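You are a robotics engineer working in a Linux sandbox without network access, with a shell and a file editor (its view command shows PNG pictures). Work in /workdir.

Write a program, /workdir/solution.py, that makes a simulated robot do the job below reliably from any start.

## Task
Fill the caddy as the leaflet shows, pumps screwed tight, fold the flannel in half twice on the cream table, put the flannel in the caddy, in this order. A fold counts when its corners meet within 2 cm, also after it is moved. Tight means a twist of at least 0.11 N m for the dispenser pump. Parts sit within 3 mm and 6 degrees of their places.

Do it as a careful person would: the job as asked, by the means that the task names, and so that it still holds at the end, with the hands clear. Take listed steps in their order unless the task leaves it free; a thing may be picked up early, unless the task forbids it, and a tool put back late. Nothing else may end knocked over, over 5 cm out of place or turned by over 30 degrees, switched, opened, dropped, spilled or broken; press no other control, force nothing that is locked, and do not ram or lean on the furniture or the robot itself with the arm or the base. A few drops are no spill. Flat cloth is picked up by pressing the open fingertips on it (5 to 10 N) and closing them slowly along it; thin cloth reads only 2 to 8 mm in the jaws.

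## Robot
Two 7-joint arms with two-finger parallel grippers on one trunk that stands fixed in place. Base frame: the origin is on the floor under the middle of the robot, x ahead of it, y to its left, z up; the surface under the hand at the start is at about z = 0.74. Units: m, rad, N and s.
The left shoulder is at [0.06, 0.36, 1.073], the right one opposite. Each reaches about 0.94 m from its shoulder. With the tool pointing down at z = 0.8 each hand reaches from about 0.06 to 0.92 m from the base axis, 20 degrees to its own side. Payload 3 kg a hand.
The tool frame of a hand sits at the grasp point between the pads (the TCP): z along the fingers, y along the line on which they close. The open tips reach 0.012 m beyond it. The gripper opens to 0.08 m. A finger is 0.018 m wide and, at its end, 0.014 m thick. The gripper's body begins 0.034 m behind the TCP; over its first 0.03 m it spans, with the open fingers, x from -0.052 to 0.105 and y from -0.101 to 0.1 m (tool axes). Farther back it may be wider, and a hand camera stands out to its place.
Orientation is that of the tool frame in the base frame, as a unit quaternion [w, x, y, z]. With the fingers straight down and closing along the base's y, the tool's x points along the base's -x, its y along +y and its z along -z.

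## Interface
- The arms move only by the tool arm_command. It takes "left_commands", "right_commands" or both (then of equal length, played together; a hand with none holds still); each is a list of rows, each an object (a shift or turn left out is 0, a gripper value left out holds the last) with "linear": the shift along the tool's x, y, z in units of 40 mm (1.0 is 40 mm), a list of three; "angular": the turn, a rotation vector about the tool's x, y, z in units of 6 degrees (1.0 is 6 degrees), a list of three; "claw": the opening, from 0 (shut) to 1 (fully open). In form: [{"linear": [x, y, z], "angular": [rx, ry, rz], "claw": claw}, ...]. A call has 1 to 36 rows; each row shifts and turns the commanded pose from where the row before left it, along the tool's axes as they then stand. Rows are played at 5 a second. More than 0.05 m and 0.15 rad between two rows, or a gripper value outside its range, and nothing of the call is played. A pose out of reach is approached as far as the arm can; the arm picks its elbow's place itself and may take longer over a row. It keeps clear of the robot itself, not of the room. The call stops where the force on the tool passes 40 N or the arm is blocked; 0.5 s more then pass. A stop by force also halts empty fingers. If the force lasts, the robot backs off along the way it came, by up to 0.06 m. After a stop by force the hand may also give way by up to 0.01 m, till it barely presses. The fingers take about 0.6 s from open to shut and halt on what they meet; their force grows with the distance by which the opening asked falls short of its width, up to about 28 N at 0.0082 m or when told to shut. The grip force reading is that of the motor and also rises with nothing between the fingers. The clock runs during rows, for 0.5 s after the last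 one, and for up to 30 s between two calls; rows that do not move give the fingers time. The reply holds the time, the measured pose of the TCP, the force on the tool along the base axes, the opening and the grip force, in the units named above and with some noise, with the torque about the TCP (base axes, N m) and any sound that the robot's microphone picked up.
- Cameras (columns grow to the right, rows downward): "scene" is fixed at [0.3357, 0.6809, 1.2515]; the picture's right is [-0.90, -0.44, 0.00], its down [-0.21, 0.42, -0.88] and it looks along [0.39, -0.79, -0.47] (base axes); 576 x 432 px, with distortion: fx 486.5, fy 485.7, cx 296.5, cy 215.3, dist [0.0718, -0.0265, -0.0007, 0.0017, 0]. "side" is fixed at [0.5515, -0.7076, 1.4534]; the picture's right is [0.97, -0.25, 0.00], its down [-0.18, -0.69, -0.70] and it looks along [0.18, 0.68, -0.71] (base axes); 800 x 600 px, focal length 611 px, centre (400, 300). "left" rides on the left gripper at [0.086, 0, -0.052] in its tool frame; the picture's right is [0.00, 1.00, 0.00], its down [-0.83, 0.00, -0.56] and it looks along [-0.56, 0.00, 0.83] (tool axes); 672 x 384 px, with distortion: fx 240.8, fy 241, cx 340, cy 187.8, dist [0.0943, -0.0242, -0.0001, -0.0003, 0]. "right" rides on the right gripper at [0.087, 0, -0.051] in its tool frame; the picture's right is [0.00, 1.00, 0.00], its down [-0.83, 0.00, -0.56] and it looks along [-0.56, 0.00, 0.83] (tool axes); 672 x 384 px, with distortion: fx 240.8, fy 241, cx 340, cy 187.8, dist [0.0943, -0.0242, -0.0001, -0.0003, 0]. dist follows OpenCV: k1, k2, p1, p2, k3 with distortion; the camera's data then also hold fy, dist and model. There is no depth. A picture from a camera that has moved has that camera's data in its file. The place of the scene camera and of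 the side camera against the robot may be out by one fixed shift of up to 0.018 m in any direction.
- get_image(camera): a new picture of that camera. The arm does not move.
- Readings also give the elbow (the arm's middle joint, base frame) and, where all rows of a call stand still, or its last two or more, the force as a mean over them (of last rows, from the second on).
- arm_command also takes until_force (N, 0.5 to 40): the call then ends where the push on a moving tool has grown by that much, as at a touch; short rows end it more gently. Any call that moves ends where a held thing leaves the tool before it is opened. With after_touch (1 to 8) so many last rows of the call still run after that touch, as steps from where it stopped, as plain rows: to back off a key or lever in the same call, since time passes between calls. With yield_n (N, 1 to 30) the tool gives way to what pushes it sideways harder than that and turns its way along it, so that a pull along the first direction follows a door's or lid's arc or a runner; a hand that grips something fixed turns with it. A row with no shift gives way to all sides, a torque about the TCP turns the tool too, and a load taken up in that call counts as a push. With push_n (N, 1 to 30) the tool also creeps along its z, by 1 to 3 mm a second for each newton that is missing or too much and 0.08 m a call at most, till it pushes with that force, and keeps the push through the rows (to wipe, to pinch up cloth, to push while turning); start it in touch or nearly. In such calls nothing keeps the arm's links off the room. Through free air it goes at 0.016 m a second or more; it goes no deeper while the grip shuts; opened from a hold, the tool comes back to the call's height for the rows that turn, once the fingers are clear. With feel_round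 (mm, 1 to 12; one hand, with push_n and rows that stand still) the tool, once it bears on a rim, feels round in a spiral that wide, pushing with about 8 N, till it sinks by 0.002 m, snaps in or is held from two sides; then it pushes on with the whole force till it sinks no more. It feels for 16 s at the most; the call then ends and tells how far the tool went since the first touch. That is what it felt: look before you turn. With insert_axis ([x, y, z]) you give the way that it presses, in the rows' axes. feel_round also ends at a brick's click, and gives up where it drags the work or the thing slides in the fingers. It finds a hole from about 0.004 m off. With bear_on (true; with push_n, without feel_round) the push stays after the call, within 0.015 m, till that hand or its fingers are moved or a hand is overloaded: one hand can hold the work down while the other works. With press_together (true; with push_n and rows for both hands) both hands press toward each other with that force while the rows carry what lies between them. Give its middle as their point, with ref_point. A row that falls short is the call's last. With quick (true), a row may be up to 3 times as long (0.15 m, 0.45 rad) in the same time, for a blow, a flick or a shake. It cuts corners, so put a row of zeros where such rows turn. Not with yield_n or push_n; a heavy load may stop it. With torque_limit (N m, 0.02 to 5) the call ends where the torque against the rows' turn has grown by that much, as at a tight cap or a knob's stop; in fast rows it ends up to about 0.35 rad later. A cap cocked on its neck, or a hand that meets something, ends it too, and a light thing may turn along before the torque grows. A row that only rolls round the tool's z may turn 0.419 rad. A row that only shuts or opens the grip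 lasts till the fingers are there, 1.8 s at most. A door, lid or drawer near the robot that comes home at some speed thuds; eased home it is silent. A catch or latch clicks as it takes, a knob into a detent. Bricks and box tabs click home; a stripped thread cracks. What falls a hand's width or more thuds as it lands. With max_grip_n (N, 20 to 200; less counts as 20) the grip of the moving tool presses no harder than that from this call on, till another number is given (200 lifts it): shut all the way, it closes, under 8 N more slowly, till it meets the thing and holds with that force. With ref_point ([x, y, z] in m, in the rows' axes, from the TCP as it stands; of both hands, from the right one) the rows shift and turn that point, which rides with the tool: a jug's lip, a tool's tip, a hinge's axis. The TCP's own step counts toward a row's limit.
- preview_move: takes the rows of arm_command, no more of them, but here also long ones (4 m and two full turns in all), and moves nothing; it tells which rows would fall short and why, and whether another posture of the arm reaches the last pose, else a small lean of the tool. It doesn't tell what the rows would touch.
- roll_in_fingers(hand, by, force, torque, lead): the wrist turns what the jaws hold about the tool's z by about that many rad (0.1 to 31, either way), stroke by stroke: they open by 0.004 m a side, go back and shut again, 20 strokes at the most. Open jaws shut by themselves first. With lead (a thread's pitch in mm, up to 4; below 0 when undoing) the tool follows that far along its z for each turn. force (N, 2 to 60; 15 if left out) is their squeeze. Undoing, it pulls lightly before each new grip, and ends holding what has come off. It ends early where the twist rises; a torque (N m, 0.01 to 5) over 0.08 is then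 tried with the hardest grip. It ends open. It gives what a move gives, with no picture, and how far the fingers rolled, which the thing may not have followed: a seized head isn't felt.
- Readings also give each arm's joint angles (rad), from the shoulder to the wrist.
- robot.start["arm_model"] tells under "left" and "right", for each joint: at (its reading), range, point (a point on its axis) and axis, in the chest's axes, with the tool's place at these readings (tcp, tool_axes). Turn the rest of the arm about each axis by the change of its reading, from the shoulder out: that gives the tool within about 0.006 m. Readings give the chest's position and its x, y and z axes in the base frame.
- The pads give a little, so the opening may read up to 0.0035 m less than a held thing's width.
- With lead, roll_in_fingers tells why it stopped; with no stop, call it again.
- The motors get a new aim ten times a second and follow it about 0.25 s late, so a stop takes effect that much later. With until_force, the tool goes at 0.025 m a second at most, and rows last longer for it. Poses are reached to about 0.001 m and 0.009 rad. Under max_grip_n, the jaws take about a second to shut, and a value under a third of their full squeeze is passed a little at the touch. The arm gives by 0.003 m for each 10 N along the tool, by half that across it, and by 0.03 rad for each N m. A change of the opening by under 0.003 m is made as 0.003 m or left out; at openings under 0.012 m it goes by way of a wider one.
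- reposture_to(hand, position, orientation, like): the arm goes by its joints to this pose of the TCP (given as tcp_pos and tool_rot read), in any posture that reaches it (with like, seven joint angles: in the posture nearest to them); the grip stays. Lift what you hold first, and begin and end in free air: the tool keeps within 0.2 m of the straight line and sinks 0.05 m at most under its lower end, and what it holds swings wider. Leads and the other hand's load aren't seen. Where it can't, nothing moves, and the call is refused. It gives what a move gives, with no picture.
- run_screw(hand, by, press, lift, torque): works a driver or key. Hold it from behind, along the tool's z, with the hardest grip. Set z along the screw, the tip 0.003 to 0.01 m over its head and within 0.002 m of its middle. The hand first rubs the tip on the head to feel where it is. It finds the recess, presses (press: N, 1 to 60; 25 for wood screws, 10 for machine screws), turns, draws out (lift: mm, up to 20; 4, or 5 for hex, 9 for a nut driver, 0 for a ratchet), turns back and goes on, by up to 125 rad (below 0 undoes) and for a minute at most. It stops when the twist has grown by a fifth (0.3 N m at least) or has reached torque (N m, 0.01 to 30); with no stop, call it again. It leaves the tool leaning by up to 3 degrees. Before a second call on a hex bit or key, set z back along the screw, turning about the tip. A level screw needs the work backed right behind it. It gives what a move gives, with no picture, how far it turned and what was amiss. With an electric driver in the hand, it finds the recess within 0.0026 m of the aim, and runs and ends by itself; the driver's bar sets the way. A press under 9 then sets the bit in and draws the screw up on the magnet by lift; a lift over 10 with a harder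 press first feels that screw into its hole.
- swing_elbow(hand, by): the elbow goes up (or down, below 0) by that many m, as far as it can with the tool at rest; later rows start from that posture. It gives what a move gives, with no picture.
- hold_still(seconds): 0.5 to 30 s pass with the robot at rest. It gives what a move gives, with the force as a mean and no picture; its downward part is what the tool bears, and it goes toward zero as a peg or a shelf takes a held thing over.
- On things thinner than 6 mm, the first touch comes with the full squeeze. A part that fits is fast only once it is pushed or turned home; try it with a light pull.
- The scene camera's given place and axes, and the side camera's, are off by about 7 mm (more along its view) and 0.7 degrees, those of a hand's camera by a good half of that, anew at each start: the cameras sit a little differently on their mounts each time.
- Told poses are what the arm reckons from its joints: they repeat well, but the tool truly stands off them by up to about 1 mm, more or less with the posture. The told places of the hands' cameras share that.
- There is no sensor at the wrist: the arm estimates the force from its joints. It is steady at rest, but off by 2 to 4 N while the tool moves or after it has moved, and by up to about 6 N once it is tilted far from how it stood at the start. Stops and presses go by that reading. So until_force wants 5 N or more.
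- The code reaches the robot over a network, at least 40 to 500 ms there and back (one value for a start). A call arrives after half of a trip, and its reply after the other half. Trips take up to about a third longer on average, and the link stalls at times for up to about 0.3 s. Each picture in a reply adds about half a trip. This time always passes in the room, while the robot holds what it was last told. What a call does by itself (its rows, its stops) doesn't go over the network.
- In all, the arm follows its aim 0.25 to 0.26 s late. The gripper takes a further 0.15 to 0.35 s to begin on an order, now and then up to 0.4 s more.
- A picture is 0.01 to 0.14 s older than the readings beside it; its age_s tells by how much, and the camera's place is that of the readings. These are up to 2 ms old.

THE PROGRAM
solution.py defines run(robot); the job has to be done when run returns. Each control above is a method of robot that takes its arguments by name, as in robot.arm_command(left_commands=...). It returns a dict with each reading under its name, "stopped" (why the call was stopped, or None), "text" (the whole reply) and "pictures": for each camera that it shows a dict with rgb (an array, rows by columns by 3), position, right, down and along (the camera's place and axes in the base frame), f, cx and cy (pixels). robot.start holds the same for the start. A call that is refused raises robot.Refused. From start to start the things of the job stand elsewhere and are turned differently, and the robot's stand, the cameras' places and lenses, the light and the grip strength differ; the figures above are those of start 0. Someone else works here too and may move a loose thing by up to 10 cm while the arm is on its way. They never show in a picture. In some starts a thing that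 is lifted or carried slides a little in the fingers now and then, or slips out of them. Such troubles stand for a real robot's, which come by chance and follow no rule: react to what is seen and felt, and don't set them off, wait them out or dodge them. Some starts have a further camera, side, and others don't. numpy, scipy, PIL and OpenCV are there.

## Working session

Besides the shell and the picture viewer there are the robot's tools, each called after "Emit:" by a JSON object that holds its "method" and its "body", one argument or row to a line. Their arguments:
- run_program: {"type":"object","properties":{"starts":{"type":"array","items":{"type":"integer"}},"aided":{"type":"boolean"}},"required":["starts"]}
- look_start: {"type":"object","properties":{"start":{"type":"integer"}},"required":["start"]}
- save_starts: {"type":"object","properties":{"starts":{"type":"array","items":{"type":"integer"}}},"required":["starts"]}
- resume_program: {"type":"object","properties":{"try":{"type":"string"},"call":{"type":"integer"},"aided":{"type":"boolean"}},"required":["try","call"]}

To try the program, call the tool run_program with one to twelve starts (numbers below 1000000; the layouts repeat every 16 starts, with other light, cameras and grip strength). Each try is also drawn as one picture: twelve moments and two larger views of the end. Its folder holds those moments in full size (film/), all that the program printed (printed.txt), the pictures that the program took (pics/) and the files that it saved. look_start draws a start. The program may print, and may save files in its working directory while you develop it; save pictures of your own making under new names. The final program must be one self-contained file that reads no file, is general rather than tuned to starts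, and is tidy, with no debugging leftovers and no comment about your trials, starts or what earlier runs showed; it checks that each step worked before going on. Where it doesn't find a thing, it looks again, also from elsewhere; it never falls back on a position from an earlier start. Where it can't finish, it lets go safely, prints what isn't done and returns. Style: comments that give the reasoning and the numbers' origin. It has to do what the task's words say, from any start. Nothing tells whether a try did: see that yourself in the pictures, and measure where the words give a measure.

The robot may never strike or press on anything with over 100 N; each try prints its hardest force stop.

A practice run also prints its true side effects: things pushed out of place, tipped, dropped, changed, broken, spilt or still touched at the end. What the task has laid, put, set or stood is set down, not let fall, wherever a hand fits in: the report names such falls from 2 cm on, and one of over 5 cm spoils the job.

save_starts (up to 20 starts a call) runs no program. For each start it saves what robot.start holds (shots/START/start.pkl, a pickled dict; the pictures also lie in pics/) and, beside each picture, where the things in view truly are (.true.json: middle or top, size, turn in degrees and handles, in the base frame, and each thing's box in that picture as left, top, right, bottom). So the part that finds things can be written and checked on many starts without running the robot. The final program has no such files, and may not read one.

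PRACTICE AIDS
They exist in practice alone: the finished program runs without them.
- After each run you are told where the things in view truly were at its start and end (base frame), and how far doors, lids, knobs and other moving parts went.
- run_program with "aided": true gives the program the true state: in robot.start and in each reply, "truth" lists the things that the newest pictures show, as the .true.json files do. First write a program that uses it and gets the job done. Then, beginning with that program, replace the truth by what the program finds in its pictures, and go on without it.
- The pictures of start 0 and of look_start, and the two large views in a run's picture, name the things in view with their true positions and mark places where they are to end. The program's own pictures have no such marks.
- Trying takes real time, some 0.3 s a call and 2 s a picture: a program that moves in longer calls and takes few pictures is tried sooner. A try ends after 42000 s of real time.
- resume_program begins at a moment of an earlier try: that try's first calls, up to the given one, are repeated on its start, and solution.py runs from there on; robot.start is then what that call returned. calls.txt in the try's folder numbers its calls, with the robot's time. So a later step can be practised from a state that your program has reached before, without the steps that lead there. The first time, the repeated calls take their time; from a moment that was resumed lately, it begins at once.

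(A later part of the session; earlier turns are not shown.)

View /workdir/v/a.png

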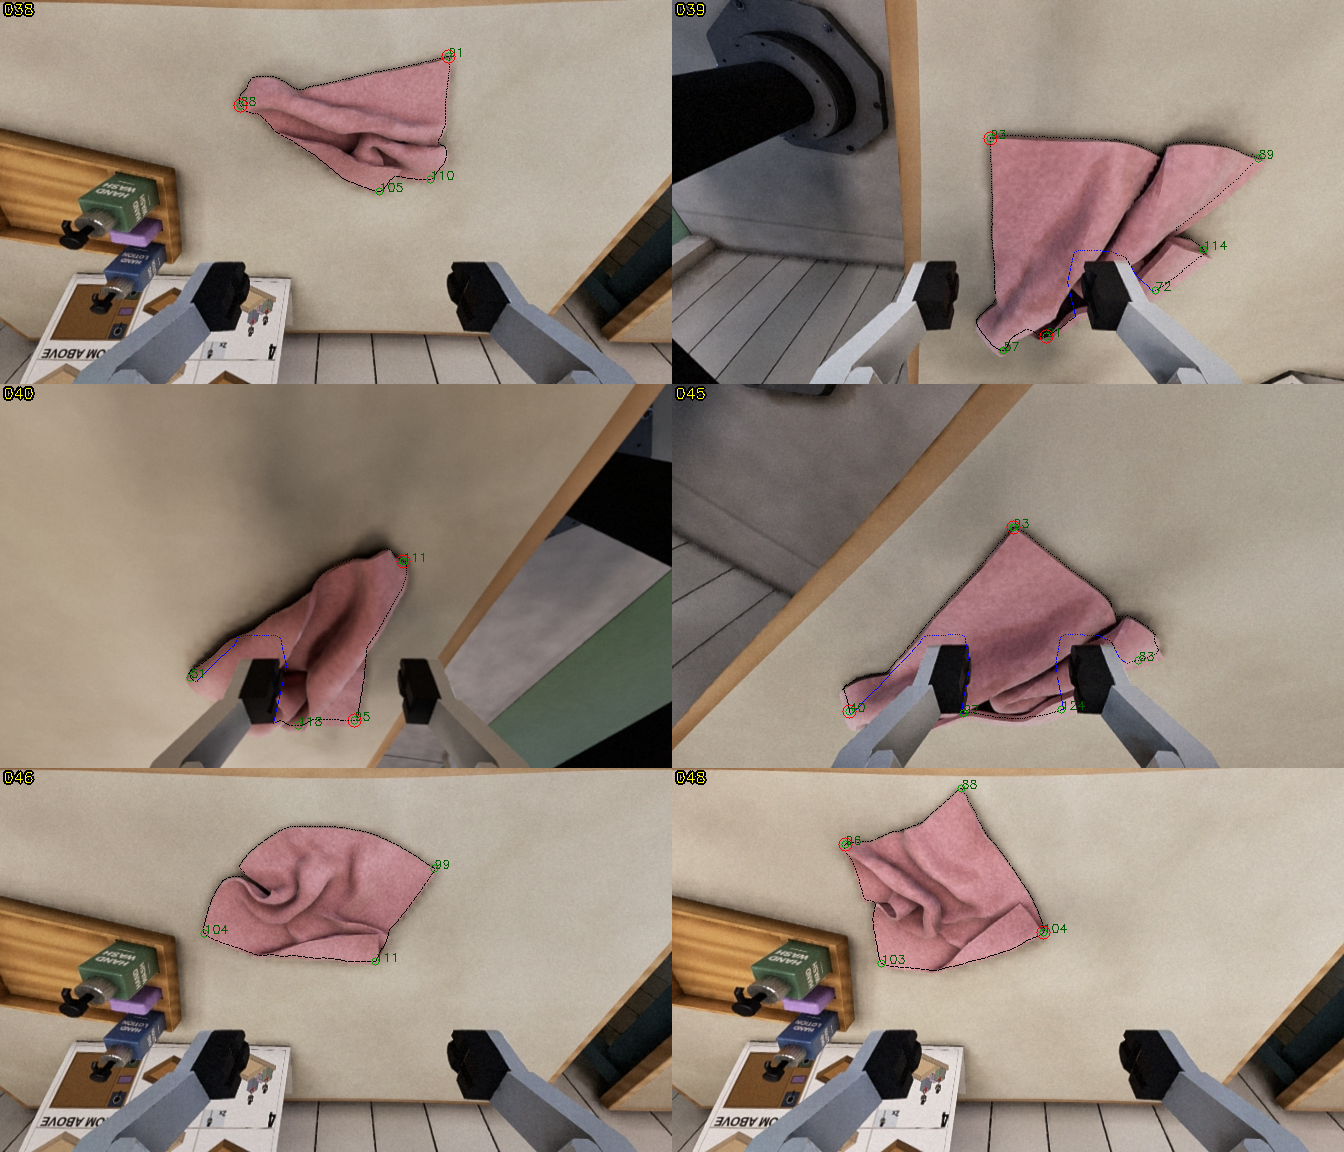

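```bash
cd /workdir; wc -l src/*.py; cat src/80_flannel.py
```

```text
    31 src/00_head.py
   109 src/10_geometry.py
   158 src/20_things.py
   142 src/30_pictures.py
   170 src/40_fitting.py
   103 src/45_outline.py
   176 src/50_motion.py
   164 src/60_scene.py
   126 src/65_planning.py
   104 src/67_sliding.py
   348 src/70_filling.py
   338 src/80_flannel.py
    39 src/90_run.py
  2008 total
# ---------------------------------------------------------------------------------------------
# Folding the flannel
# ---------------------------------------------------------------------------------------------
# How an edge of 1, 2 or 4 layers is pinched: the opening; the outer finger's gap from the edge;
# how much higher the inner fingertip stands, which is the cloth's pressed thickness; the most lean.
PINCHES = {1: (0.05, 0.009, 0.0035, 20), 2: (0.058, 0.009, 0.0065, 20), 4: (0.078, 0.011, 0.012, 9)}
HELD = 0.0015           # each layer keeps the shut jaws at least so far apart
FINGER = 0.014          # a fingertip's thickness
LINE = 0.135            # the y about which the flannel is spread: both arms reach far enough there
CARRY_AT = 0.058        # the folded flannel is carried by its near edge, so far from the loose corners
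# The outline after 0, 1 and 2 folds: its short side (from, to) and its long side (from, to). The
# upper bounds are passed where the corners lie more than about 2 cm apart.
SHAPES = [(0.265, 0.3, 0.265, 0.3), (0.125, 0.153, 0.27, 0.303), (0.12, 0.153, 0.13, 0.164)]


def jaw(xy, z, inward, side, lean=0.0):
    """The pose for an edge: closing along the heading `inward`, the camera to that side of it (1: left)."""
    return Pose(at(xy, z), tool(inward - 90 * side, lean, inward))


def folds_in(outline):
    """How many folds the outline shows, or None if it isn't a neat rectangle."""
    short, long = outline.sides
    for folds, (a, b, c, d) in enumerate(SHAPES):
        if a < short < b and c < long < d and outline.area > 0.84 * short * long:
            return folds
    return None


def near_hem(outline):
    """The left and right corner of a hem that lies free toward the robot, or None."""
    found = []
    for (i, _, _), (j, _, _) in itertools.permutations(outline.tips(), 2):
        left, right = outline.points[i], outline.points[j]
        inward = wrap(heading(left - right) - 90)
        if 0.225 < dist(left, right) < 0.295 and abs(inward) < 40 and (outline.middle - left) @ towards(inward) > 0:
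            found.append((outline.bow(i, j) + 0.3 * abs(dist(left, right) - SIDE), (left, right)))
    return min(found, key=lambda hem: hem[0], default=(0, None))[1]


class Folding:
    """The flannel is spread and folded by both hands, watched by the left one's camera."""

    def __init__(self, arms, scene):
        self.arms, self.scene = arms, scene
        self.left, self.right = arms.hands
        self.sides = {self.left: 1, self.right: -1}
        self.last_y = 0.27      # where to look for it first: it lies to the left of the caddy
        self.folds = 0
        self.holders = []       # the hands that have shut on it
        self.history = []       # where its middle lay before each step

    def overview(self):
        """The flannel's whole outline from above."""
        left, right = self.left, self.right
        for y in (self.last_y, 0.15, 0.4, -0.1):
            self.arms.insist(self.arms.move({left: [left.overhead(left.pose), Pose([0.66, y, 1.02], tool())],
                                             right: [right.overhead(right.pose), REST['right']]}, opening=WIDE, settle=1))
            with contextlib.suppress(Trouble):
                outline = Outline(left.look(), LAYER * 2 ** self.folds)
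                if outline.seen.mean() > 0.97:
                    self.last_y = outline.middle[1]
                    return outline
        raise Trouble('the flannel was not found')

    def keep_clear(self, outline):
        """Note where the flannel lies, so that the caddy isn't slid into it, and take the left hand away."""
        polygon = cv2.boxPoints(cv2.minAreaRect(outline.points.astype(np.float32))).astype(float)
        self.scene.heaps = [Thing(Body('flannel', 'pink', [Prism(polygon, 0.0, 0.04)]), Pose.standing(0, 0, 0))]
        self.left.travel(REST['left'])

    def carry(self, stages, layers=1, **options):
        """Move the hands that hold the flannel from stage to stage; they must still hold it then."""
        arrived = self.arms.move({hand: [stage[hand] for stage in stages] for hand in stages[0]}, **options)
        if any(hand.width < HELD * layers for hand in stages[0]):
            raise Trouble('the flannel is not between the fingers')
        self.arms.insist(arrived or not self.arms.stopped)

    def pinch(self, spots, layers):
        """Take the flannel by its edge. spots: {hand: (point on the edge, heading inward, side)}.

        The inner fingertip presses on the cloth and stays put, so that the cloth doesn't shift. The
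        outer one slides along the table and shoves the edge up against it. The hand leans so that
        both tips bear at once; aiming 3 to 6 mm too deep gives the 5 to 10 N a tip that this takes.
        """
        opening, gap, step, most_lean = PINCHES[layers]
        sink, shut = 0.002 + 0.001 * layers, 0.0045 * layers

        def stance(point, inward, side, width):
            lean = min(math.degrees(math.asin(step / (width + FINGER))), most_lean)
            cos, sin = towards(lean)
            return jaw(point + towards(inward) * (opening - gap - cos * width / 2 - TIP * sin),
                       TABLE + sin * (width / 2 + FINGER) + TIP * cos - sink, inward, side, lean)

        widths = np.linspace(opening, shut, 1 + math.ceil((opening - shut) / 0.006))
        paths = {hand: [stance(*spot, width) for width in widths] for hand, spot in spots.items()}
        for hand, path in paths.items():
            self.check_room(hand, path[0], opening)
        self.arms.insist(self.arms.move({hand: [path[0].shifted(UP * 0.05), path[0].shifted(UP * 0.012)]
                                         for hand, path in paths.items()}, opening=opening, settle=1))
        self.arms.insist(self.arms.move({hand: path[:1] for hand, path in paths.items()},
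                                        speed=0.04, settle=1, pressing=True))
        self.holders = list(spots)
        # The fingers start a row later than the arm, so the first row only lifts a hair.
        paths = {hand: [path[0].shifted(UP * 0.0002)] + path[1:] for hand, path in paths.items()}
        if self.arms.play(paths, [*widths[1:], 0.0], pressing=True):
            self.arms.play({hand: [hand.aim] * 2 for hand in spots}, [None] * 2, pressing=True)
        else:
            self.arms.grip(list(spots), 0.0)
        self.carry([{hand: hand.aim.shifted(UP * 0.025) for hand in spots}], layers, speed=0.08)

    def check_room(self, hand, pose, opening):
        points = pose.points(gripper(opening))
        if hand.stretch(pose) > 0.7 or any(thing.gap(points) < LEAST_ROOM for thing in self.scene.known()):
            raise Trouble('the flannel lies where the hand cannot take it')

    def let_go(self, inward, opening, share=1.0):
        """Open so that the finger on the `inward` side stays put, or by that share, and doesn't drag the cloth."""
        steps = np.array([1, 2, 3, 4, 4, 4]) / 4
        self.arms.play({hand: [hand.aim.shifted(at(-towards(angle) * share * opening / 2 * k, 0.0012 * k)) for k in steps]
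                        for hand, angle in inward.items()}, [*(0.006 + opening * steps[:4]), None, None])
        self.holders = []

    def open_up(self, opening):
        self.arms.grip(self.holders, opening)
        self.holders = []

    def put_down(self):
        """After a trouble: lay down what a hand still holds, over the table, and let go."""
        holders, self.holders = [hand for hand in self.holders if hand.width > HELD], []
        if holders and min(hand.pose.p[2] for hand in holders) > TABLE + 0.08:
            hand = holders[0]
            other, side = next(other for other in self.sides if other is not hand), self.sides[hand]
            other.grip(WIDE)
            other.move(other.overhead(other.pose), REST[other.name])
            hand.move(hand.leaning(at(hand.pose.xy, 1.1), 0), hand.leaning([0.7, LINE + side * 0.15, 1.1], 0),
                      hand.leaning([0.66, LINE - side * 0.1, TABLE + 0.03], 90 * side), speed=0.15)
            holders, self.folds = [hand], 0
        for hand in holders:
            hand.move(hand.pose.raised_to(TABLE + 0.032), speed=0.1)
            hand.grip(0.05)

    def drag_out(self, outline):
        """Take a heap by its sharpest near corner and drag that along the table's edge, past the
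        middle. The cloth trails out behind it, with a hem toward the robot."""
        hand, options = self.left, []
        for k, angle, inward in outline.tips():
            tip = outline.points[k]
            pose = Pose(at(tip + towards(inward) * 0.023, TABLE + 0.0135), tool(heading(outline.middle - tip) + 6))
            options += [(angle + 400 * tip[0], tip, pose) for pose in (pose, pose.turned(180)) if hand.reaches(pose)][:1]
        if not options:
            raise Trouble('no corner of the flannel is within reach')
        _, tip, pose = min(options, key=lambda option: option[0])
        self.check_room(hand, pose, 0.04)
        hand.travel(pose.raised_to(TABLE + 0.09), 0.04)
        if np.linalg.norm(Outline(hand.look()).points - tip, axis=1).min() > 0.012:
            raise Trouble('the flannel is not where it was')
        hand.move(pose.raised_to(TABLE + 0.028), settle=1)
        hand.move(pose, speed=0.04, settle=1, pressing=True)
        self.holders = [hand]
        # Rows that move a hair keep their 0.2 s, so the fingers close along the cloth in 1.2 s.
        if not self.arms.play({hand: [pose.shifted(UP * 0.0003 * (k % 2)) for k in range(8)]},
                              [*np.linspace(0.04, 0.0, 7)[1:], None, None], pressing=True):
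            hand.grip(0.0)
        way = ((tip[0] - 0.022, tip[1] - 0.005, -30), (0.645, LINE + 0.195, 30),
               (0.645, LINE + 0.09, 80), (0.66, LINE - 0.11, 100))
        self.last_y = LINE
        self.carry([{hand: Pose([x, y, TABLE + 0.025], tool(yaw))} for x, y, yaw in way], speed=0.15)
        self.open_up(0.06)

    def take_hem(self, left, right):
        """Pinch a hem near both its corners, after a close look at each. Returns half the hands' distance."""
        inward, across = heading(left - right) - 90, unit(left - right)
        self.arms.insist(self.arms.move(
            {hand: [jaw(corner - across * side * 0.022 + towards(inward) * 0.02, TABLE + 0.1, inward, side)]
             for (hand, side), corner in zip(self.sides.items(), (left, right))}, opening=0.05, settle=1))
        seen = [Outline(hand.look()).corner(inward + side * 135)[0] for hand, side in self.sides.items()]
        if max(dist(seen[0], left), dist(seen[1], right)) > 0.035:
            raise Trouble('the flannel is not where it was')
        left, right = seen
        inward, across = heading(left - right) - 90, unit(left - right)
        # The two hands can't come nearer to each other than 0.222 m.
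        inset = float(np.clip((dist(left, right) - 0.222) / 2, 0.008, 0.025))
        self.pinch({hand: (corner - across * side * inset, inward, side)
                    for (hand, side), corner in zip(self.sides.items(), seen)}, 1)
        return dist(left, right) / 2 - inset

    def abreast(self, half, x, z, lean=0, y=None, inward=0):
        """Both hands side by side, leaning more where they must to reach."""
        poses = {}
        for hand, side in self.sides.items():
            xy = np.array([x, LINE if y is None else y]) + towards(inward + 90) * side * half
            pose = jaw(xy, z, inward, side, lean)
            poses[hand] = pose if hand.stretch(pose) < 0.695 else hand.leaning(pose.p, inward - 90 * side, least=lean)
        return poses

    def hang(self, half):
        """Let the flannel hang free just off the table's edge, where its creases fall out. Drawn
        forward from there, it comes over the edge flat."""
        self.last_y = LINE
        self.carry([{hand: hand.pose.raised_to(TABLE + 0.13) for hand in self.sides}, self.abreast(half, 0.63, 1.04),
                    self.abreast(half, 0.52, 1.04), self.abreast(half, 0.52, 0.97)], speed=0.15, settle=2)

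    def spread(self, left, right):
        half = max(self.take_hem(left, right) + 0.003, 0.111)
        self.hang(half)
        self.carry([self.abreast(half, 0.62, 0.93), self.abreast(half, 0.8, 0.8, 25), self.abreast(half, 0.84, 0.785, 30)],
                   speed=0.13)
        self.open_up(0.05)

    def first_fold(self, left, right):
        """Lay the flannel out from its hem till the other hem lies on the table, then bring the held
        one back onto that. The last 6 cm go by two looks at the lower corners."""
        half = self.take_hem(left, right) + 0.0015
        self.hang(half)
        self.carry([self.abreast(half, 0.62, 0.93), self.abreast(half, 0.812, 0.84, 20), self.abreast(half, 0.715, 0.8)],
                   speed=0.12, settle=1)
        # Once let go, the pinched hem falls 37 mm in front of the TCP. In the second fold this layer
        # will be the inner one, whose way round the bend is 24 mm shorter. Laid 13 mm to the right,
        # it then sticks out about equally at both its ends, instead of 24 mm at one. That shift turns
        # the hem by 2.7 degrees, so the hands turn back by as much.
        for short, z in ((0.018, 0.778), (0.0, 0.775)):
            left, right = (lower_corner(hand.look(), 0, -90 * side) for hand, side in self.sides.items())
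            inward = heading(left - right) - 90
            if abs(dist(left, right) - SIDE) > 0.03 or abs(wrap(inward)) > 20:
                raise Trouble('the lower hem does not lie flat')
            x, y = (left + right) / 2 + towards(inward) * (0.037 + short) - towards(inward + 90) * 0.013
            self.carry([self.abreast(half, x, z, 0, y, inward - 2.7)], speed=0.07, settle=1)
        self.let_go({hand: inward for hand in self.sides}, 0.045)
        self.folds = 1

    def second_fold(self, outline):
        """Take the left end by both layers, about midway, and lay it on the right end."""
        hand = self.left
        left, right = (outline.points[outline.farthest(angle)] for angle in (135, -135))
        inward = heading(right - left)
        ahead, back, depth = towards(inward + 90), -towards(inward), 0.06
        self.arms.insist(hand.move(jaw(left + ahead * depth - back * 0.02, TABLE + 0.11, inward, -1), opening=0.05, settle=1))
        close = Outline(hand.look(), 2 * LAYER)
        corner = close.points[close.farthest(inward - 135)]
        if dist(corner, left) > 0.035:
            raise Trouble('the flannel is not where it was')
        self.pinch({hand: (close.edge_point(corner, ahead, depth, back), inward, -1)}, 2)

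        def over(xy, z):
            return {hand: jaw(xy + ahead * depth, z, inward, -1)}

        # The pinched end falls 40 mm beyond the TCP once let go.
        middle = (corner + right) / 2
        self.carry([over(middle + back * 0.045, 0.835), over(middle - back * 0.005, 0.84),
                    over(right + back * 0.062, 0.797)], speed=0.1, settle=1)
        with contextlib.suppress(Trouble):
            seen = lower_corner(hand.look(), inward + 180, inward + 90)
            right = seen if dist(seen, right) < 0.03 else right
        self.carry([over(right + back * 0.04, 0.785)], speed=0.06, settle=1)
        self.let_go({hand: inward + 180}, 0.055, 0.7)
        hand.move(hand.pose.shifted(at(-back * 0.02, 0.05)), speed=0.08)
        self.folds = 2

    def fold(self):
        """Take the flannel, step by step as it is seen to lie, to two folds. Returns its outline then."""
        for _ in range(9):
            outline = self.overview()
            folds = folds_in(outline)
            self.folds = folds if folds is not None and folds <= self.folds else 0
            (left, left_fault), (right, right_fault) = outline.corner(135), outline.corner(-135)
            if self.folds == 2:
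                self.keep_clear(outline)
                return outline
            # What has failed twice on the flannel as it lies would fail again; dragging lays it anew.
            self.history.append(outline.middle)
            if len(self.history) > 2 and np.ptp(self.history[-3:], axis=0).max() < 0.002:
                self.drag_out(outline)
            elif self.folds == 1:
                self.second_fold(outline)
            elif max(left_fault, right_fault) < 0.005 and 0.265 < dist(left, right) < 0.295 and outline.area > 0.055:
                self.first_fold(left, right)
            elif near_hem(outline):
                self.spread(*near_hem(outline))
            else:
                self.drag_out(outline)
        raise Trouble('the flannel does not come to lie neatly')

    def lay_in_tray(self):
        """Carry the folded flannel by its near edge, close to the loose corners, so that the layers
        can't shift. It is lowered onto the tray's far side and drawn back till it lies flat."""
        hand, scene = self.right, self.scene
        outline = self.fold()
        scene.relocate(scene.caddy)
        inward = wrap(outline.yaw, 90)
        ahead, leftward, depth = towards(inward), towards(inward + 90), CARRY_AT
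        corner = outline.points[outline.farthest(inward - 135)]
        hand.travel(jaw(corner + leftward * depth + ahead * 0.03, TABLE + 0.11, inward, -1))
        close = Outline(hand.look(), 0.022)
        if dist(close.points[close.farthest(inward - 135)], corner) > 0.035:
            raise Trouble('the flannel is not where it was')
        edge = close.edge_point(close.points[close.farthest(inward - 135)], leftward, depth, -ahead)
        self.pinch({hand: (edge, inward, -1)}, 4)
        grip, final = edge + ahead * 0.06, scene.caddy.pose.yaw + 90
        away = towards(final)
        end = (scene.caddy.pose.points([TRAY_X, 0.004, 0.0]) + yawed(final - inward) @ at(grip - outline.middle, 0.0))[:2]

        def over(xy, z, angle=final):
            return {hand: hand.leaning(at(xy, z), angle + 90)}

        # At 1.04 m its lower edge passes over the pumps.
        self.carry([over(grip + ahead * 0.03, 0.83, inward), over(grip + ahead * 0.05, 0.95, inward),
                    over(grip + ahead * 0.02, 1.04, inward)], 4, speed=0.1)
        self.carry([over(end + away * 0.05, 1.04), over(end + away * 0.09, 0.95), over(end + away * 0.09, 0.9)], 4,
                   speed=0.15, settle=3)
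        self.carry([over(end + away * 0.085, 0.862), over(end + away * 0.012, 0.805), over(end, 0.795), over(end, 0.774)], 4,
                   speed=0.07, settle=1, pressing=True)
        self.open_in_tray(final)
        hand.move(hand.aim.shifted(UP * 0.06), speed=0.08)

    def open_in_tray(self, inward):
        """The inner fingertip stays put on the cloth, so that no layer springs back. The hand tips as
        it opens and so lifts the outer finger over the rim; where it can't reach for that, it rises."""
        hand, shares = self.right, np.linspace(0, 1, 9)
        widths = hand.width + (0.07 - hand.width) * shares
        tips = [np.array([0.0, -width / 2, TIP]) for width in widths]
        for lean in range(14, -1, -2):
            turns = [tipped(lean * share, inward + 180) @ hand.aim.R for share in shares]
            path = [Pose(hand.aim.points(tips[0]) - R @ tip, R) for R, tip in zip(turns, tips)]
            if hand.stretch(path[-1]) < 0.697:
                break
        rise = max(TABLE + RIM + 0.003 - path[-1].points([0.0, widths[-1] / 2, TIP])[2], 0.0)
        path = [pose.shifted(UP * (0.0002 + rise * share)) for pose, share in zip(path, shares)]
        self.arms.play({hand: path + path[-1:]}, [*widths[1:], None, None], pressing=True)
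        self.holders = []

    def check_in_tray(self):
        caddy = self.scene.caddy.pose
        outline = Outline(self.scene.view(caddy.points([TRAY_X, 0.0, 0.0])[:2], 0), FLOOR + 4 * LAYER)
        if dist(outline.middle, caddy.points([TRAY_X, 0.0, 0.0])[:2]) > 0.035 or outline.sides[1] > 0.19:
            raise Trouble('the flannel does not lie neatly in the tray')
```

```bash
cd /workdir; cat src/00_head.py src/10_geometry.py src/20_things.py src/30_pictures.py
```

```text
"""Fill the basin caddy as its leaflet shows, fold the flannel twice and lay it in the tray."""
import collections
import contextlib
import functools
import heapq
import itertools
import math

import cv2
import numpy as np
from scipy.optimize import least_squares
from scipy.spatial.transform import Rotation


class Trouble(Exception):
    """A step can't be completed."""


def retried(step, recover, tries):
    """Run a step; after a trouble, recover and run it again."""
    for attempt in range(tries):
        try:
            if attempt:
                recover()
            return step()
        except Trouble as trouble:
            if attempt == tries - 1:
                raise
            print('Trying again:', trouble)


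# ---------------------------------------------------------------------------------------------
# Geometry. Lengths are in m; headings, yaws and leans are in degrees.
# ---------------------------------------------------------------------------------------------
TABLE = 0.74
UP = np.array([0.0, 0.0, 1.0])


def unit(v):
    return np.asarray(v, float) / np.linalg.norm(v)


def heading(v):
    return math.degrees(math.atan2(v[1], v[0]))


def towards(angle):
    return np.array([math.cos(math.radians(angle)), math.sin(math.radians(angle))])


def wrap(angle, period=360.0):
    return (angle + period / 2) % period - period / 2


def at(xy, z):
    return np.array([xy[0], xy[1], z])


def dist(a, b):
    return float(np.linalg.norm(np.subtract(a, b)))


def rotation(vector):
    return Rotation.from_rotvec(vector).as_matrix()


def rotvec(matrix):
    return Rotation.from_matrix(matrix).as_rotvec()


def yawed(angle):
    (c, s) = towards(angle)
    return np.array([[c, -s, 0.0], [s, c, 0.0], [0.0, 0.0, 1.0]])


def tipped(lean, toward):
    """The turn that swings a thing's lower end by `lean` toward the heading `toward`."""
    return rotation(at(towards(toward - 90), 0.0) * math.radians(lean))


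def tool(yaw=0.0, lean=0.0, toward=None):
    """Fingers down, the hand's camera looking along `yaw`; then the fingers lean `toward`."""
    return tipped(lean, yaw if toward is None else toward) @ yawed(yaw) @ np.diag([-1.0, 1.0, -1.0])


def box_corners(low, high):
    return np.array(list(itertools.product(*zip(low, high))), float)


class Pose:
    """A place and an orientation."""

    def __init__(self, p, R):
        self.p, self.R = np.array(p, float), np.array(R, float)

    @classmethod
    def standing(cls, x, y, yaw, z=TABLE):
        return cls([x, y, z], yawed(yaw))

    def __matmul__(self, other):
        return Pose(self.points(other.p), self.R @ other.R)

    def points(self, local):
        return np.asarray(local, float) @ self.R.T + self.p

    def local(self, points):
        return (np.asarray(points, float) - self.p) @ self.R

    def inverse(self):
        return Pose(-self.p @ self.R, self.R.T)

    def shifted(self, by):
        return Pose(self.p + by, self.R)

    def raised_to(self, z):
        return Pose(at(self.p, z), self.R)

    def turned(self, angle):
        return Pose(self.p, self.R @ yawed(angle))

    def nudged(self, step):
        """Shifted by step[:3] and turned by step[3:] (rad), both along its own axes."""
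        return self @ Pose(step[:3], rotation(step[3:]))

    def between(self, other, share):
        return Pose(self.p + (other.p - self.p) * share,
                    self.R @ rotation(rotvec(self.R.T @ other.R) * share))

    def angle_to(self, other):
        return math.degrees(np.linalg.norm(rotvec(self.R.T @ other.R)))

    @property
    def xy(self):
        return self.p[:2]

    @property
    def yaw(self):
        return heading(self.R[:, 0])


# ---------------------------------------------------------------------------------------------
# The things, as measured. Each has its origin in the middle of its underside, z up.
# ---------------------------------------------------------------------------------------------
# Mixes of red, green and blue in which a thing is darker than what lies round it. Wood has 0.55 as
# much blue as red in light and in shade, so NOT_WOOD is zero all over it. The other three are about
# zero on all that is grey, so that shadows, gloss and lettering make no edges.
GREY, ANY_CHANGE, NOT_WOOD = np.ones(3) / 3, np.zeros(3), np.array([-0.55, 0.0, 1.0])
NOT_PURPLE, NOT_BLUE, NOT_GREEN = np.array([[-0.8, 2.0, -1.2], [1.0, 0.0, -0.9], [2.0, -2.2, 0.3]])


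def rectangle(length, width, x=0.0, y=0.0):
    return np.array([[1, -1], [1, 1], [-1, 1], [-1, -1]]) * [length / 2, width / 2] + [x, y]


def circle(diameter):
    """Twenty corners; 1.008 sets the sides as far inside the circle as the corners are outside."""
    return np.array([towards(a) for a in range(0, 360, 18)]) * diameter / 2 * 1.008


def shell(low, high, pitch=0.011):
    """Points all over the surface of a box."""
    steps = [np.linspace(a, b, 1 + math.ceil((b - a) / pitch)) for a, b in zip(low, high)]
    grid = np.stack(np.meshgrid(*steps), -1).reshape(-1, 3)
    return grid[((grid == low) | (grid == high)).any(1)]


class Prism:
    """An upright convex piece. Its edges are looked for in the colour mix `dark_in`, if any."""

    def __init__(self, polygon, bottom, top, dark_in=None, rounding=0.0):
        self.dark_in, self.rounding = dark_in, rounding
        self.corners = np.array([at(p, z) for z in (bottom, top) for p in polygon])
        self.low, self.high = self.corners.min(0), self.corners.max(0)
        sides = [at(unit([d[1], -d[0]]), 0.0) for d in np.roll(polygon, -1, axis=0) - polygon]
        self.normals = np.array(sides + [UP, -UP])
        self.offsets = (self.corners @ self.normals.T).max(0)
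        self.edges = []
        for k, side in enumerate(sides):
            after = (k + 1) % len(sides)
            inward = -rounding * (side + sides[k - 1]), -rounding * (side + sides[after])
            low = [at(polygon[i], bottom + rounding) + d for i, d in zip((k, after), inward)]
            high = [at(polygon[i], top - rounding) + d for i, d in zip((k, after), inward)]
            self.edges += [(*low, side, -UP), (*high, side, UP), (low[0], high[0], side, sides[k - 1])]

    def contour(self, eye):
        """Its edges that stand against the background as seen from `eye`: (from, to, outward, mix)."""
        found = []
        for a, b, one, other in self.edges if self.dark_in is not None else ():
            sight = eye - (a + b) / 2
            if (one @ sight > 0) != (other @ sight > 0):
                out = unit(np.cross(b - a, sight))
                out *= np.sign(out @ (one + other))
                found.append((a + out * self.rounding, b + out * self.rounding, out, self.dark_in))
        return found

    def core(self):
        """Points inside it, well off its faces."""
        size = self.high - self.low
        inset = np.minimum(0.2 * size, 0.012)
        steps = [np.linspace(a, b, max(4, round(length / 0.025)))
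                 for a, b, length in zip(self.low + inset, self.high - inset, size)]
        return np.array(list(itertools.product(*steps)))

    def gap(self, points):
        """How near these points come to it, at the least."""
        return (points @ self.normals.T - self.offsets).max(1).min()

    def hides(self, points, eye, margin):
        """Which of the sight lines from these points to `eye` pass within `margin` of it."""
        slopes = (eye - points) @ self.normals.T + 1e-12
        shares = (self.offsets + margin - points @ self.normals.T) / slopes
        return np.where(slopes < 0, shares, 0.0).max(1) < np.where(slopes > 0, shares, 1.0).min(1)


class Body:
    """A shape: `prisms` as seen (the first has its colour), `openings` in its top, `solids` as felt.

    It is the same again after a turn by `symmetry` about its z, and is gripped at one of the
    heights `grips` on that axis.
    """

    def __init__(self, name, colour, prisms, symmetry=360.0, grips=(), openings=(), solids=None):
        self.name, self.colour, self.symmetry, self.grips = name, colour, symmetry, grips
        self.prisms, self.openings, self.solids = prisms, openings, solids or prisms
        self.corners = np.vstack([prism.corners for prism in prisms])
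        self.size = prisms[0].high - prisms[0].low
        self.middle = prisms[0].corners.mean(0)
        self.skin = np.vstack([shell(prism.low, prism.high) for prism in prisms])
        coloured = [prism for prism in prisms if prism.dark_in is prisms[0].dark_in]
        self.coloured = np.vstack([prism.corners for prism in coloured])
        self.core = np.vstack([prism.core() for prism in coloured])
        self.telling = 32 * len(coloured)     # so many points of the core have to be in sight

    def rims(self):
        """The edges of the openings: going outward from the top face, it gets darker."""
        top = self.corners[:, 2].max()
        for polygon in self.openings:
            for a, b in zip(polygon, np.roll(polygon, -1, axis=0)):
                yield at(a, top), at(b, top), at(unit([a[1] - b[1], b[0] - a[0]]), 0.0), -GREY


# The caddy's x runs from the pockets to the tray; -y is its front, with the hand wash's pocket.
POCKET_X, POCKET_Y, TRAY_X = -0.0966, 0.0677, 0.031
FLOOR, RIM = 0.006, 0.030
WALLS = [rectangle(0.26, 0.006, 0.0, -0.095), rectangle(0.26, 0.006, 0.0, 0.095),
         rectangle(0.006, 0.196, 0.127), rectangle(0.009, 0.196, -0.1255), rectangle(0.0104, 0.196, -0.0672),
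         rectangle(0.0485, 0.0304, POCKET_X, -0.0283), rectangle(0.0485, 0.0304, POCKET_X, 0.0283)]
CADDY = Body('caddy', 'wood', [Prism(rectangle(0.26, 0.196), 0.0, RIM, NOT_WOOD)],
             openings=[rectangle(0.186, 0.184, TRAY_X), rectangle(0.0485, 0.0262, POCKET_X),
                       rectangle(0.0485, 0.0485, POCKET_X, POCKET_Y),
                       rectangle(0.0485, 0.0485, POCKET_X, -POCKET_Y)],
             solids=[Prism(rectangle(0.26, 0.196), 0.0, FLOOR)] + [Prism(wall, 0.0, RIM) for wall in WALLS])
SOAP = Body('soap', 'purple', [Prism(rectangle(0.046, 0.024), 0.0, 0.062, NOT_PURPLE, 0.004)], 180.0,
            (0.046, 0.053, 0.016))
NECK_TOP = 0.098
LOTION, WASH = (
    Body(name, colour, [Prism(rectangle(0.046, 0.046), 0.0, 0.084, mix, 0.003), Prism(circle(0.024), 0.084, NECK_TOP)],
         90.0, (0.072, 0.078), [circle(0.017)])
    for name, colour, mix in (('hand lotion', 'blue', NOT_BLUE), ('hand wash', 'green', NOT_GREEN)))
HOLDER = Body('pump holder', 'wood', [Prism(rectangle(0.11, 0.06), 0.0, 0.075, NOT_WOOD)], 180.0)
# A pump's origin is the underside of its collar; the spout points along -y. Its prisms are the
# head, the spout, its nozzle, the stem, the chrome collar and the dip tube.
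COLLAR, TUBE = 0.031, 0.062
LOOSE, TIGHT = NECK_TOP - 0.003, NECK_TOP - 0.012     # the collar's height on its bottle
PUMP = Body('pump', 'black', [
    Prism(circle(0.0195), 0.031, 0.0425, GREY, 0.0005),
    Prism(rectangle(0.0058, 0.025, 0.0, -0.0125), 0.0345, 0.0402, GREY, 0.0025),
    Prism(rectangle(0.005, 0.007, 0.0, -0.0255), 0.0325, 0.0385, GREY, 0.002),
    Prism(circle(0.008), 0.018, 0.031, GREY), Prism(circle(COLLAR), 0.0, 0.018, ANY_CHANGE),
    Prism(circle(0.0055), -TUBE, 0.0, ANY_CHANGE)], grips=(0.0155,))


class Thing:
    """A body and where it is; its pose is None while that isn't known."""

    def __init__(self, body, pose=None):
        self.body, self.pose = body, pose

    @property
    def middle(self):
        return self.pose.points(self.body.middle)

    @property
    def upright(self):
        return abs(self.pose.R[2, 2]) > 0.98

    def under(self, point):
        return all(np.abs(self.pose.local(point)[:2]) < self.body.size[:2] / 2)

    def gap(self, points):
        local = self.pose.local(points)
        return min(solid.gap(local) for solid in self.body.solids)

    def hides(self, points, eye, margin=0.0015):
        local, eye = self.pose.local(points), self.pose.local(eye)
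        return np.any([solid.hides(local, eye, margin) for solid in self.body.solids], axis=0)


# ---------------------------------------------------------------------------------------------
# Pictures
# ---------------------------------------------------------------------------------------------
# Colours are judged against the cream table in the same picture, which takes out exposure and
# colour cast: (log red/green, log blue/green) gives a hue (from, to) and a least strength.
HUES = {'wood': (-85, -25, 0.18), 'pink': (-12, 70, 0.11), 'purple': (36, 88, 0.16),
        'blue': (94, 150, 0.15), 'green': (165, 245, 0.09)}
# Where things may be: the table top inside its wooden rim (x from, x to, y from, y to).
TOP = (0.578, 1.25, -0.648, 0.608)


def blobs(mask, least):
    """The connected parts of a mask with at least so many pixels, largest first."""
    _, labels, stats, _ = cv2.connectedComponentsWithStats(mask.astype(np.uint8), connectivity=4)
    order = 1 + np.argsort(-stats[1:, cv2.CC_STAT_AREA])
    return [labels == k for k in order if stats[k, cv2.CC_STAT_AREA] >= least]


def grown(mask, pixels):
    size = 2 * abs(pixels) + 1
    disc = cv2.getStructuringElement(cv2.MORPH_ELLIPSE, (size, size))
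    return (cv2.dilate if pixels > 0 else cv2.erode)(mask.astype(np.uint8), disc) > 0


def pick(image, uv):
    return image[np.round(uv[:, 1]).astype(int), np.round(uv[:, 0]).astype(int)]


def sample(image, uv):
    uv = np.clip(uv, -10.0, 2000.0).astype(np.float32)
    flat = uv.reshape(-1, 1, 2) if uv.ndim == 2 else uv
    values = cv2.remap(image, flat[..., 0], flat[..., 1], cv2.INTER_LINEAR)
    return values.reshape(uv.shape[:-1] + image.shape[2:])


class Shot:
    """A hand camera's picture. `mount` is that camera's offset from its told place (see nudged)."""

    def __init__(self, picture, hand, opening, mount, cream=None):
        self.rgb = np.asarray(picture['rgb'])[..., :3].astype(np.float32)
        self.size = self.rgb.shape[:2]
        axes = np.array([picture['right'], picture['down'], picture['along']], float).T
        self.told = Pose(picture['position'], Rotation.from_matrix(axes).as_matrix())
        self.focal = np.array([picture['f'], picture.get('fy', picture['f'])], float)
        self.centre = np.array([picture['cx'], picture['cy']], float)
        self.dist = np.array(picture.get('dist', np.zeros(5)), float)
        self.hand, self.opening = hand, opening
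        self.remount(mount)
        self.fingers = self.finger_mask()
        self.judge_colours(cream)

    def remount(self, mount):
        self.camera = self.told.nudged(np.asarray(mount, float))

    def project(self, points, camera=None):
        c = (camera or self.camera).local(points)
        # Points far outside the view are kept outside: the lens's polynomial would fold them back.
        depth = np.maximum(c[..., 2], 0.4 * np.hypot(c[..., 0], c[..., 1]) + 1e-6)
        x, y = c[..., 0] / depth, c[..., 1] / depth
        k1, k2, p1, p2, k3 = self.dist
        r2 = np.minimum(x * x + y * y, 3.0)
        g = 1 + r2 * (k1 + r2 * (k2 + r2 * k3))
        return np.stack([x * g + 2 * p1 * x * y + p2 * (r2 + 2 * x * x),
                         y * g + p1 * (r2 + 2 * y * y) + 2 * p2 * x * y], -1) * self.focal + self.centre

    def on_level(self, uv, z):
        """Where the sight lines through these pixels meet the height z."""
        matrix = np.array([[self.focal[0], 0, self.centre[0]], [0, self.focal[1], self.centre[1]], [0, 0, 1]])
        flat = cv2.undistortPoints(np.asarray(uv, float).reshape(-1, 1, 2), matrix, self.dist)[:, 0]
        rays = np.c_[flat, np.ones(len(flat))] @ self.camera.R.T
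        along = (z - self.camera.p[2]) / np.minimum(rays[:, 2], -1e-3)
        return (self.camera.p + rays * along[:, None]).reshape(np.shape(uv)[:-1] + (3,))

    def inside(self, uv, margin=2):
        return ((uv >= margin) & (uv < np.array(self.size[::-1]) - 1 - margin)).all(-1)

    def outline(self, points):
        """The mask of the convex body with these corners."""
        points = np.asarray(points, float)
        if len(points) <= 8:
            # Midpoints too, since the lens bends long edges.
            points = ((points[:, None] + points[None]) / 2).reshape(-1, 3)
        mask = np.zeros(self.size, np.uint8)
        hull = cv2.convexHull(np.round(self.project(points) * 16).astype(np.int32))
        cv2.fillConvexPoly(mask, hull, 1, shift=4)
        return mask > 0

    def finger_mask(self):
        """Pads and the links behind them, which splay outward."""
        mask = np.zeros(self.size, bool)
        for side in (-1, 1):
            y = self.opening / 2
            pad = box_corners([-0.009, y + 0.001, -0.012], [0.009, y + 0.015, 0.012])
            link = np.vstack([box_corners([-0.009, y + 0.005, -0.012], [0.009, y + 0.016, 0.008]),
                              box_corners([-0.012, y + 0.006, -0.045], [0.014, y + 0.03, -0.03])])
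            for part in (pad, link):
                mask |= self.outline(self.hand.points(part * [1, side, 1]))
        return grown(mask, 3)

    def judge_colours(self, earlier):
        xs, ys = np.meshgrid(np.arange(0.59, 1.0, 0.006), np.arange(TOP[2], TOP[3], 0.006))
        uv = self.project(np.stack([xs, ys, 0 * xs + TABLE], -1).reshape(-1, 3))
        uv = uv[self.inside(uv)].astype(int)
        uv = uv[~self.fingers[uv[:, 1], uv[:, 0]]]
        seen = self.rgb[uv[:, 1], uv[:, 0]] if len(uv) > 50 else self.rgb.reshape(-1, 3)
        if earlier is not None:
            # A camera keeps its colour cast, so an earlier picture tells which tints can be table.
            like = np.ptp(np.log((seen + 4) / (earlier + 4)), axis=1) < 0.11
            seen = seen[like] if like.sum() > 30 else seen
        # In this mix the table is lighter than bottles, wood and even the sheen of the flannel.
        mix = seen @ [-0.5, 1.0, 0.0]
        low, high = np.percentile(mix, [75, 97])
        cream = np.median(seen[(mix >= low) & (mix <= high)], axis=0)
        # Where the table is burnt out, only its dimmer parts show its true tint.
        dimmer = seen[(mix > 0.7 * high) & (seen.max(1) < 250)]
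        self.cream = cream = np.median(dimmer, axis=0) if cream.max() >= 250 and len(dimmer) > 15 else cream
        self.tone = self.rgb / cream
        # Blue is the last to burn out; a lighter pixel is judged against the table as it looks when that light.
        smooth = cv2.GaussianBlur(self.rgb, (0, 0), 0.8)
        logs = np.log((smooth + 4) / (np.minimum(cream * np.maximum(smooth[..., 2:] / cream[2], 1.0), 255.0) + 4))
        red, blue = logs[..., 0] - logs[..., 1], logs[..., 2] - logs[..., 1]
        light, strength, hue = logs[..., 1], np.hypot(red, blue), np.degrees(np.arctan2(blue, red))
        self.masks = {colour: ((hue - start) % 360 < end - start) & (strength > least)
                      for colour, (start, end, least) in HUES.items()}
        self.masks.update(black=(light < -1.25) & (strength < 0.28), cream=(light > -0.3) & (strength < 0.08))

    def mask(self, colour):
        return self.masks[colour] & ~self.fingers

    def table_mask(self, margin=0.0):
        """The pixels that look at the table top, or at most `margin` past its edge."""
        rows, columns = np.mgrid[0:self.size[0]:4, 0:self.size[1]:4]
        ground = self.on_level(np.stack([columns + 1.5, rows + 1.5], -1), TABLE)
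        within = ((ground[..., :2] + margin > TOP[::2]) & (ground[..., :2] - margin < TOP[1::2])).all(-1)
        return cv2.resize(within.astype(np.uint8), self.size[::-1], interpolation=cv2.INTER_NEAREST) > 0

    def from_above(self, image, low, high, z, cell):
        """The picture redrawn as a map of the level z: rows run along x, columns along y."""
        xs, ys = np.meshgrid(np.arange(low[0], high[0], cell), np.arange(low[1], high[1], cell), indexing='ij')
        return sample(image.astype(np.float32), self.project(np.stack([xs, ys, 0 * xs + z], -1)))
```

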